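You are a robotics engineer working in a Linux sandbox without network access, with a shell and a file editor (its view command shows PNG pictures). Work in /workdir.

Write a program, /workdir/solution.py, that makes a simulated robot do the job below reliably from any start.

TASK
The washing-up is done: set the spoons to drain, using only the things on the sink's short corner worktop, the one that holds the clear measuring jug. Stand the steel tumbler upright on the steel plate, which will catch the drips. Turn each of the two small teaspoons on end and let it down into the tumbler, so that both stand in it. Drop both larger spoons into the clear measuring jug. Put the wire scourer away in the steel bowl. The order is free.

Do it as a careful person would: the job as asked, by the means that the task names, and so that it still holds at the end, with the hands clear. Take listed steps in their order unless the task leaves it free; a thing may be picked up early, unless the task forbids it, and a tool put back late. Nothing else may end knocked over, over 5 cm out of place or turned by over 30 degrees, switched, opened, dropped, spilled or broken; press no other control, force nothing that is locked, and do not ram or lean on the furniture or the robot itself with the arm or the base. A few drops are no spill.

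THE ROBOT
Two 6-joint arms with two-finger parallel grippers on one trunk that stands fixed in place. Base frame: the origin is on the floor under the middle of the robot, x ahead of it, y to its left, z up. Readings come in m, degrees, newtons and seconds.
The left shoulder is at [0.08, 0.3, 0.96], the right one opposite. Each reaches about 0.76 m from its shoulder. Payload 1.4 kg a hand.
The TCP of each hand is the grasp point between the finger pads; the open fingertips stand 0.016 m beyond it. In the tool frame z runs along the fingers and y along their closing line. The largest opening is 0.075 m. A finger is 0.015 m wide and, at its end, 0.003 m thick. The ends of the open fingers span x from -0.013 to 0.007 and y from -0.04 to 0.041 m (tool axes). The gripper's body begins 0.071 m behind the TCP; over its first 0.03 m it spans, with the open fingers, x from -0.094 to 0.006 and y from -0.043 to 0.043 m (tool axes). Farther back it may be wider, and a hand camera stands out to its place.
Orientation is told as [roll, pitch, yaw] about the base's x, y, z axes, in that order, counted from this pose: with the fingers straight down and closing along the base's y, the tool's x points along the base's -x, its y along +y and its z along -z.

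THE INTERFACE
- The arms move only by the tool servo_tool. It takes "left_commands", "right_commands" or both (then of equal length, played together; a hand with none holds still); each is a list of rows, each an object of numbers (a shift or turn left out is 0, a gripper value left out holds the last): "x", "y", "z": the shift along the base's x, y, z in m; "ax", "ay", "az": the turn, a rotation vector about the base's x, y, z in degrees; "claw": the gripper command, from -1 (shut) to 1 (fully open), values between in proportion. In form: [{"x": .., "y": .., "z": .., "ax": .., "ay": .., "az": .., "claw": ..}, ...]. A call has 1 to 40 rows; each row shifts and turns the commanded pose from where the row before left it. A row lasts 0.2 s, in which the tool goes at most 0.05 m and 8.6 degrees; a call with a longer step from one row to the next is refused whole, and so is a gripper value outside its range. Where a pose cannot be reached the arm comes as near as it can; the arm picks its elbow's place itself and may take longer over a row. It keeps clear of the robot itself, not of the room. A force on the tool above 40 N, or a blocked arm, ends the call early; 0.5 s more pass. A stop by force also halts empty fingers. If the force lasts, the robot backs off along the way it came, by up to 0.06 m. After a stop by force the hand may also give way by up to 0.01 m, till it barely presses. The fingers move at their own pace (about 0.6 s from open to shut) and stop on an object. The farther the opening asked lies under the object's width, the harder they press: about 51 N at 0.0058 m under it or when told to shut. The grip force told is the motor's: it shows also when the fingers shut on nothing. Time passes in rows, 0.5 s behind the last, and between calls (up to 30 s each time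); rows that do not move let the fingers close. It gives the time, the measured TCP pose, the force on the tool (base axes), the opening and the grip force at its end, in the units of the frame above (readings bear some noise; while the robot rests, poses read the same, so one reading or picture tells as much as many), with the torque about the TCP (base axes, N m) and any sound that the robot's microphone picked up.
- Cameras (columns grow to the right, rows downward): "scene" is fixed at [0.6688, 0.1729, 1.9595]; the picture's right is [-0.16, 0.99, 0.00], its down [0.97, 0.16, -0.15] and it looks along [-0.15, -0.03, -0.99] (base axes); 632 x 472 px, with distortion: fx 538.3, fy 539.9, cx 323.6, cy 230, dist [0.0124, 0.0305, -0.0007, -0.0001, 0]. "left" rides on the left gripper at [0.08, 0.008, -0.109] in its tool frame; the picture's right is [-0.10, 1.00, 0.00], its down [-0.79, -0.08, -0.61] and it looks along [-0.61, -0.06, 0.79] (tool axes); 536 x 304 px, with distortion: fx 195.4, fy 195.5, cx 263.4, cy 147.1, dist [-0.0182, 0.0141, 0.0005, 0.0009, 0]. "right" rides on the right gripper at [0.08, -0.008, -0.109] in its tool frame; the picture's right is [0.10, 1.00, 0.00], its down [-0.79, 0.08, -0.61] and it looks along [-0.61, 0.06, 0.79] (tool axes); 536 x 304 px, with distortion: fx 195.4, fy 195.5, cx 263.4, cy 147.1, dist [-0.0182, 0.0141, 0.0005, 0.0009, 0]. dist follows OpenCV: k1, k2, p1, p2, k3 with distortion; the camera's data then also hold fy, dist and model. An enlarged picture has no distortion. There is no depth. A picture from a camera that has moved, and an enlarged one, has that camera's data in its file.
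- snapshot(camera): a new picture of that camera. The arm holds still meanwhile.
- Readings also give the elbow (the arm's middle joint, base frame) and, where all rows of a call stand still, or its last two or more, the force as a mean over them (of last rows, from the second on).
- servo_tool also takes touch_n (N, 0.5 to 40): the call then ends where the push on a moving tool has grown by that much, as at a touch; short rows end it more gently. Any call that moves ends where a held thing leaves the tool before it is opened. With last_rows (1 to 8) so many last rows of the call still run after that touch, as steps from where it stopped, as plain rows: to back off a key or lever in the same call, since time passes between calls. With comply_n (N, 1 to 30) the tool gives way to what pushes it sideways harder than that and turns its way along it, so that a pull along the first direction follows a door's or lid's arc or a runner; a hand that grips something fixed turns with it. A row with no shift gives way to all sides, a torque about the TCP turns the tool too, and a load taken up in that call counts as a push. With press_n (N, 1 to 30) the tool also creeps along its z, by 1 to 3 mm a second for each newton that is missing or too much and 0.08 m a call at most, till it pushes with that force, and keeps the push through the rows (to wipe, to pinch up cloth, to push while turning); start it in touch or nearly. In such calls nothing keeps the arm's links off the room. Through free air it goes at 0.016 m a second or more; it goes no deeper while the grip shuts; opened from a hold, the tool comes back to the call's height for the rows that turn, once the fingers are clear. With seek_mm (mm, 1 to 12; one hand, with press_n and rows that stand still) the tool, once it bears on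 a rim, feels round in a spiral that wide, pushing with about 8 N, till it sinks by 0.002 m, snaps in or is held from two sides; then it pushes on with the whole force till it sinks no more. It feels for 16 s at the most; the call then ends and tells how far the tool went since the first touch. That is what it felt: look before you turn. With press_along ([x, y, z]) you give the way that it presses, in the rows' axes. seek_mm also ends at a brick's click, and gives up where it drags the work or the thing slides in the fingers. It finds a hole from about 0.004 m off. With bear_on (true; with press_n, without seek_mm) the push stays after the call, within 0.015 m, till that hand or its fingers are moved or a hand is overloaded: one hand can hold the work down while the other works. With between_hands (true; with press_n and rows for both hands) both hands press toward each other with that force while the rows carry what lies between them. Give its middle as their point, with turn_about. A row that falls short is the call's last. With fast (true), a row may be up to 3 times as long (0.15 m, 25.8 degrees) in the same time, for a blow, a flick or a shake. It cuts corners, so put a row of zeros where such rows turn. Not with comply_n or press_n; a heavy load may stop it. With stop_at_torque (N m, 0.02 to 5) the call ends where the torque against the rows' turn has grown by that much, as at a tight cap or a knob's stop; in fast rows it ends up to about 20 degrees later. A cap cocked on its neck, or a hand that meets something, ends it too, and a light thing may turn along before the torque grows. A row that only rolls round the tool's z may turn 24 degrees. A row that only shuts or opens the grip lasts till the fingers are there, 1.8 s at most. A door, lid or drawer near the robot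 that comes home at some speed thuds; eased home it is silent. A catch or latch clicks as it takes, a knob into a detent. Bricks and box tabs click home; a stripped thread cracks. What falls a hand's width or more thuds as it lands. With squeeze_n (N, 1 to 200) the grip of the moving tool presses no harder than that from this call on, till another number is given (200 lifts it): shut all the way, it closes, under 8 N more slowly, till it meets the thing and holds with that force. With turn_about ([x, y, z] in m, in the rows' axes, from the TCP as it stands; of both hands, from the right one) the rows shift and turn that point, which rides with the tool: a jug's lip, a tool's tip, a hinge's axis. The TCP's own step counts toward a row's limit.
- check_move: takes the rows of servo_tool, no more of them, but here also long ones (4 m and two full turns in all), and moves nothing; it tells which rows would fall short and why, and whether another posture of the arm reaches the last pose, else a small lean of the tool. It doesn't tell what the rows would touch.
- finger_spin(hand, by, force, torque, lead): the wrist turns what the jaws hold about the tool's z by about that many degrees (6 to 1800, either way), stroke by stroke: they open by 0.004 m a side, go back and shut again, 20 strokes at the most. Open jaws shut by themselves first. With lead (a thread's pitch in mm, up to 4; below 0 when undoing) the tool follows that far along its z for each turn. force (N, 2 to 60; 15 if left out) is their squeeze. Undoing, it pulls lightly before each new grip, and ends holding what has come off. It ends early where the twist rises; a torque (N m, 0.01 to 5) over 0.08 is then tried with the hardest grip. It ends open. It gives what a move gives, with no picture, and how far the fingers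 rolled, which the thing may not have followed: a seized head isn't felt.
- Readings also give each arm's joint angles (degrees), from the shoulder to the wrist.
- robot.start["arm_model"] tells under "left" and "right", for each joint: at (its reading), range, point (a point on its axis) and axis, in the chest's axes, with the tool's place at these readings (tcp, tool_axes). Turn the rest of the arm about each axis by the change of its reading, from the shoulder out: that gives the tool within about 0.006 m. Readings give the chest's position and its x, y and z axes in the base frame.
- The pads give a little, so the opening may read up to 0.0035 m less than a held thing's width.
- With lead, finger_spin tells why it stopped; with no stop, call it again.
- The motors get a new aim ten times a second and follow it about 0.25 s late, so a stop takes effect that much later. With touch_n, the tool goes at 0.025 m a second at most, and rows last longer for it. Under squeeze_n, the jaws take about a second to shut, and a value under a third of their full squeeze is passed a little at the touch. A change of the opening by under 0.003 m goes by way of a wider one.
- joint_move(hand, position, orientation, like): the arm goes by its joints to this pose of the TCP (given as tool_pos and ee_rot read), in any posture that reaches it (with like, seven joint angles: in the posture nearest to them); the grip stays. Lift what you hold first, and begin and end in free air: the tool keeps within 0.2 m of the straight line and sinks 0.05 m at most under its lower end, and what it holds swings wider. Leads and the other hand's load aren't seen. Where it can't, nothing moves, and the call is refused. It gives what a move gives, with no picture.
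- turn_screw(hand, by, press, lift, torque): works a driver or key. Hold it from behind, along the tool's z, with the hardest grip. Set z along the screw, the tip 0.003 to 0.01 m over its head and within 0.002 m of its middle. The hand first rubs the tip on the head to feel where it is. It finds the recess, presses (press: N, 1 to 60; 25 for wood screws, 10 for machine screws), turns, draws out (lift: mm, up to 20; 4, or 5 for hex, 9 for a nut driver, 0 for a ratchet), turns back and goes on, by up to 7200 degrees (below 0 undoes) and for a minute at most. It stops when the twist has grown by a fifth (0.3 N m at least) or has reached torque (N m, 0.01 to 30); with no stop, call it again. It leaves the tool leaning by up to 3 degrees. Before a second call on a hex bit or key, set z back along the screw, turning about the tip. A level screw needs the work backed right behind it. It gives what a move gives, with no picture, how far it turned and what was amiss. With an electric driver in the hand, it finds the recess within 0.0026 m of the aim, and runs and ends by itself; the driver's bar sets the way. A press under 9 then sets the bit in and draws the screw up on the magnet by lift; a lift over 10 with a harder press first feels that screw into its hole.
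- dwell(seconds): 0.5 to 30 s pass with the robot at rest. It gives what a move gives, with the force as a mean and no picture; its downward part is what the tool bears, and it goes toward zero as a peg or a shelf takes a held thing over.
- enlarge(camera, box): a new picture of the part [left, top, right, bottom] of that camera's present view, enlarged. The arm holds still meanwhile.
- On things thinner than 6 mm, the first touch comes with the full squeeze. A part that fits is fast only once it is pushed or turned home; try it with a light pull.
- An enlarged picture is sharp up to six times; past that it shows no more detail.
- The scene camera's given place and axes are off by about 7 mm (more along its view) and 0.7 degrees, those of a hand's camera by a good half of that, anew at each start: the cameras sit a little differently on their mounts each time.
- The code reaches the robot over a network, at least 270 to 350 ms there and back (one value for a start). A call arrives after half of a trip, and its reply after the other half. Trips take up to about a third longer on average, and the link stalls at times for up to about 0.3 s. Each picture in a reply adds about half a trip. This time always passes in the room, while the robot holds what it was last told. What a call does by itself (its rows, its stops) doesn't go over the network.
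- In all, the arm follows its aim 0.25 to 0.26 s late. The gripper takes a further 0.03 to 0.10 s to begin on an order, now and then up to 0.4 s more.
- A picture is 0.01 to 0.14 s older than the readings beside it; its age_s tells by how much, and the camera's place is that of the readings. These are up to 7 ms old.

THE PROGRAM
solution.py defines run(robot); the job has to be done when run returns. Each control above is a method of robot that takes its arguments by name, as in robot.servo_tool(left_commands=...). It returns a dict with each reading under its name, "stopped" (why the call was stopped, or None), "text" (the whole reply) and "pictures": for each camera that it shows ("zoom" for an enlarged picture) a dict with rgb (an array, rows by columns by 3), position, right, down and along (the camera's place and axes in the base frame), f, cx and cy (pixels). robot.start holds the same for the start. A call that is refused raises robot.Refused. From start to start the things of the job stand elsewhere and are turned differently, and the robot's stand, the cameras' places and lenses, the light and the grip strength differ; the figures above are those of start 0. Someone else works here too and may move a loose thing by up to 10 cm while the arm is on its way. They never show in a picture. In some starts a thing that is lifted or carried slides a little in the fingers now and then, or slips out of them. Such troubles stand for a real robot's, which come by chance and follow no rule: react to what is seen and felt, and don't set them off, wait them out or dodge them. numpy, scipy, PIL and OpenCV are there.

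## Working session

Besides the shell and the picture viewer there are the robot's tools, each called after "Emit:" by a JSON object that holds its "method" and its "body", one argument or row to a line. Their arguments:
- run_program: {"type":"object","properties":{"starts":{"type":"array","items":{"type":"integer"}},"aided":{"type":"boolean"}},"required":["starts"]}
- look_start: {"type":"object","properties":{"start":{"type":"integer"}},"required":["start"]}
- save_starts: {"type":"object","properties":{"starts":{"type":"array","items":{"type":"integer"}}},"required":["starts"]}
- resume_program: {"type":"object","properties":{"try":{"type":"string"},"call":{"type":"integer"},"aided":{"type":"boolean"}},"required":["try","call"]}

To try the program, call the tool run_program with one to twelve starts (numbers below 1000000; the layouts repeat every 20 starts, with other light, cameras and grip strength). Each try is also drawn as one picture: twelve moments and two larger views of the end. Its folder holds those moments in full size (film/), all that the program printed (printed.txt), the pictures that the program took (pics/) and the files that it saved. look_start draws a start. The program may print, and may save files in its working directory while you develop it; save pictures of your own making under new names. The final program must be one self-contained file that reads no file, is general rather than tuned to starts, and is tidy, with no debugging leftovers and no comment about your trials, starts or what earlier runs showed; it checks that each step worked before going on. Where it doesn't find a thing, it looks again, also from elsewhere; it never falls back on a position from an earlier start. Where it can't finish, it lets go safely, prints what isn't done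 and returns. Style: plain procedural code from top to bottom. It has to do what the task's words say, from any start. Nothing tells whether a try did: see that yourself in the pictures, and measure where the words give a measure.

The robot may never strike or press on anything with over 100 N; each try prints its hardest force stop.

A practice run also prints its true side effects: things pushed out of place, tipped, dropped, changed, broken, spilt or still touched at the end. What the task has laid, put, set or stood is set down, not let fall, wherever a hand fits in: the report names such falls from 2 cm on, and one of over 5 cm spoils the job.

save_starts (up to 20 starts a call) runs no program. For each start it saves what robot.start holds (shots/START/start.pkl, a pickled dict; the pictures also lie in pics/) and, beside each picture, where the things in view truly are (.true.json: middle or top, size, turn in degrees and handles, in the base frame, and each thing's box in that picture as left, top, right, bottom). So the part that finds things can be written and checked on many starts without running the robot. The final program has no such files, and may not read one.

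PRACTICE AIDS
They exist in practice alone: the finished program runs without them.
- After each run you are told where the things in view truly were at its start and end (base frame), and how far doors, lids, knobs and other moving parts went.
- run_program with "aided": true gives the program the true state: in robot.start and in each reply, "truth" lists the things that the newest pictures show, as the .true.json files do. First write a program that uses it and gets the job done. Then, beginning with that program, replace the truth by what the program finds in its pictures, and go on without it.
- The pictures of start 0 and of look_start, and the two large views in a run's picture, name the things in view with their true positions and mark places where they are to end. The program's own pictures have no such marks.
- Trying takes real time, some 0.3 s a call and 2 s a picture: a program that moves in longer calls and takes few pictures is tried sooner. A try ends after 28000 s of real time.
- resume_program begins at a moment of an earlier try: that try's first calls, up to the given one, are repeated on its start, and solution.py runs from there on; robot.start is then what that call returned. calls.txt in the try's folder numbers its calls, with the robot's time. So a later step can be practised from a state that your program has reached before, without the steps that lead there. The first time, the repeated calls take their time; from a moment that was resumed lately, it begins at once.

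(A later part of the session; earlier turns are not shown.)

View /workdir/runs/044_start204/film.png

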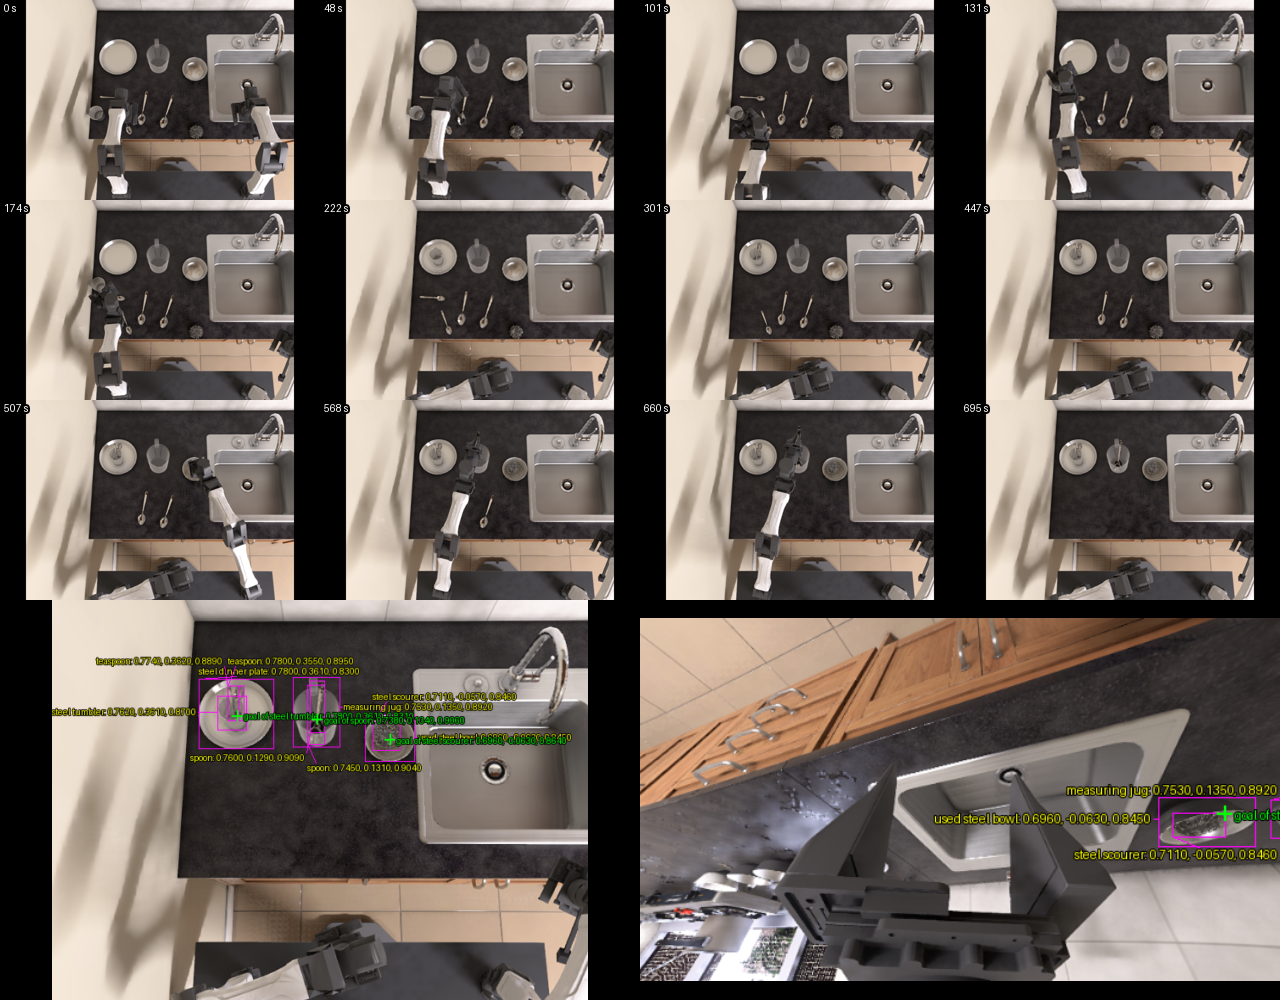

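View /workdir/runs/044_start209/film.png

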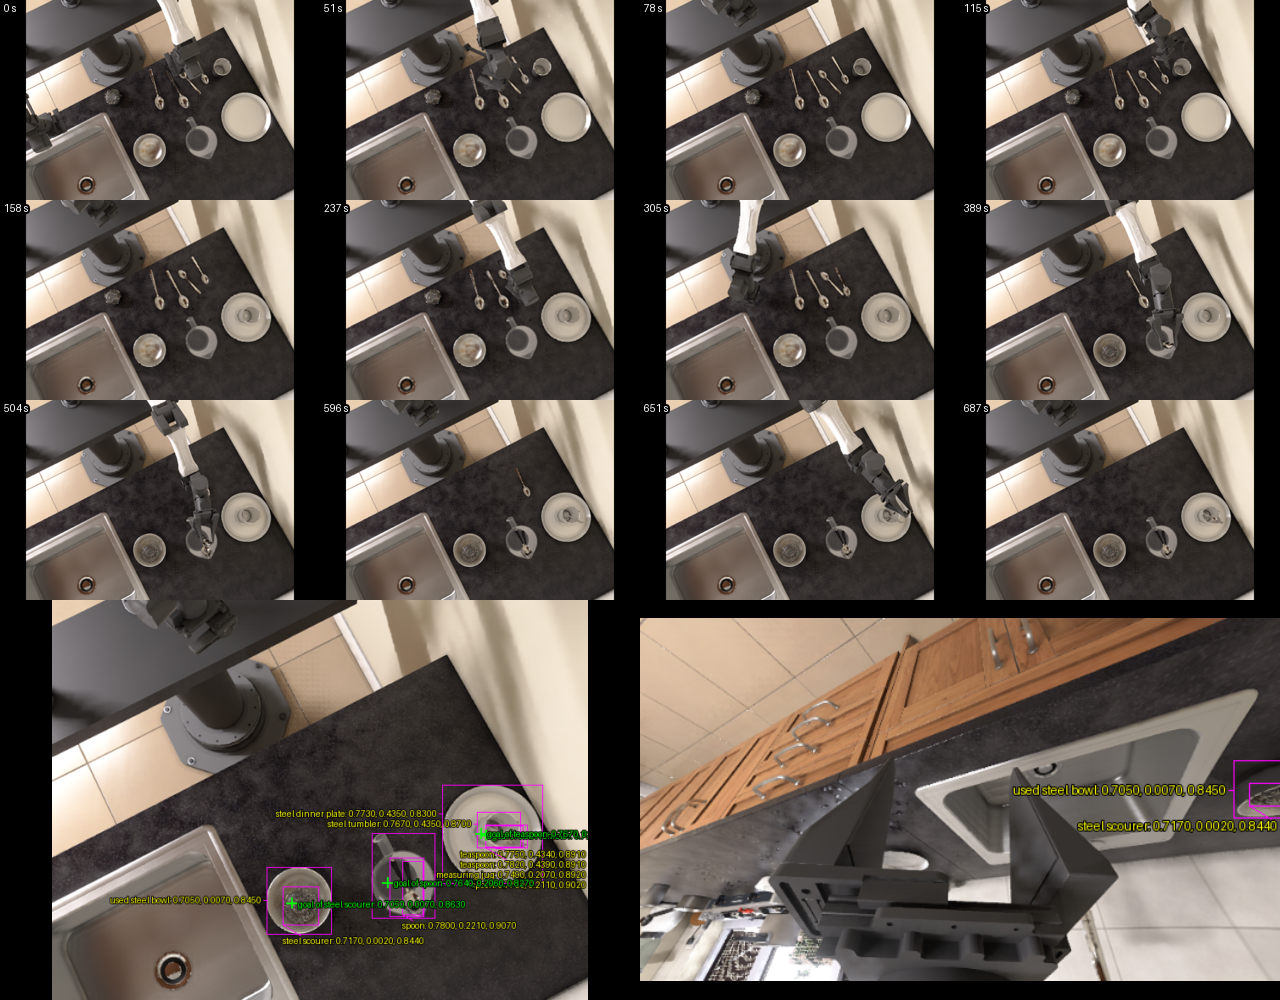

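View /workdir/runs/045_start211/film.png

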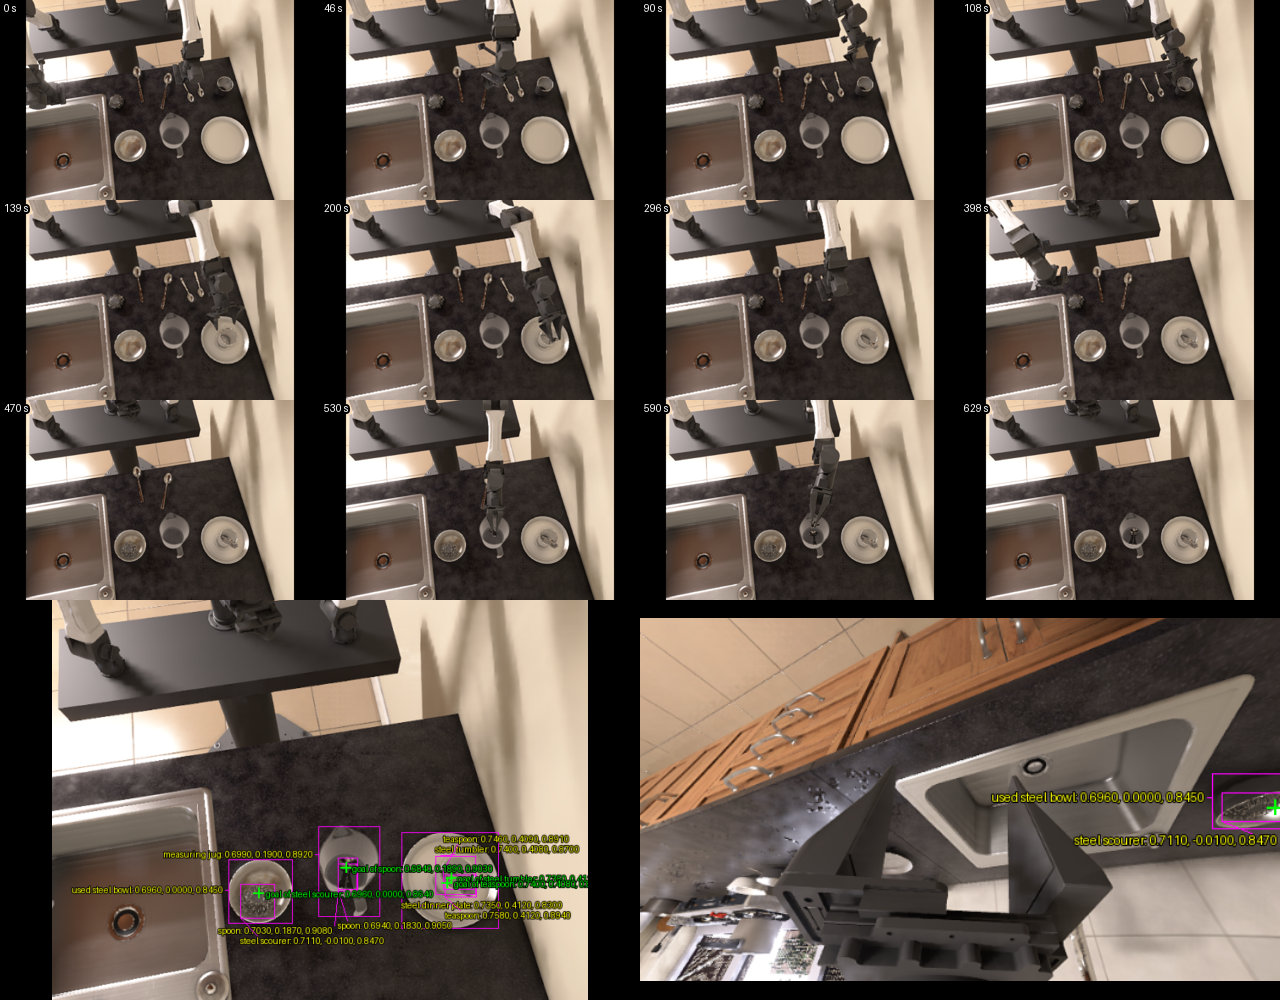

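```bash
cd /workdir; for d in runs/044_start204 runs/044_start209 runs/045_start211; do echo "== $d"; wc -l $d/calls.txt; grep -n -B6 -A3 "joint_move" $d/calls.txt | cut -c1-220; done
```

```text
== runs/044_start204
311 runs/044_start204/calls.txt
50-50 116.8 s enlarge
51-51 118.7 s servo_tool
52-52 119.8 s servo_tool
53-53 121.4 s servo_tool
54-54 123.9 s servo_tool
55-55 127.8 s servo_tool
56:56 128.8 s joint_move
57-57 130.7 s servo_tool
58-58 133.2 s servo_tool
59-59 134.6 s servo_tool
== runs/044_start209
348 runs/044_start209/calls.txt
117-117 236.8 s servo_tool
118-118 237.8 s servo_tool
119-119 238.8 s servo_tool
120-120 240.5 s servo_tool
121-121 243.1 s servo_tool
122-122 246.3 s servo_tool
123:123 247.3 s joint_move
124-124 249.0 s servo_tool
125-125 251.8 s servo_tool
126-126 253.6 s servo_tool
== runs/045_start211
344 runs/045_start211/calls.txt
136-136 249.1 s snapshot
137-137 251.4 s servo_tool
138-138 251.8 s snapshot
139-139 253.6 s servo_tool
140-140 255.3 s servo_tool
141-141 258.4 s servo_tool
142:142 259.5 s joint_move
143-143 261.4 s servo_tool
144-144 264.1 s servo_tool
145-145 265.8 s servo_tool
```

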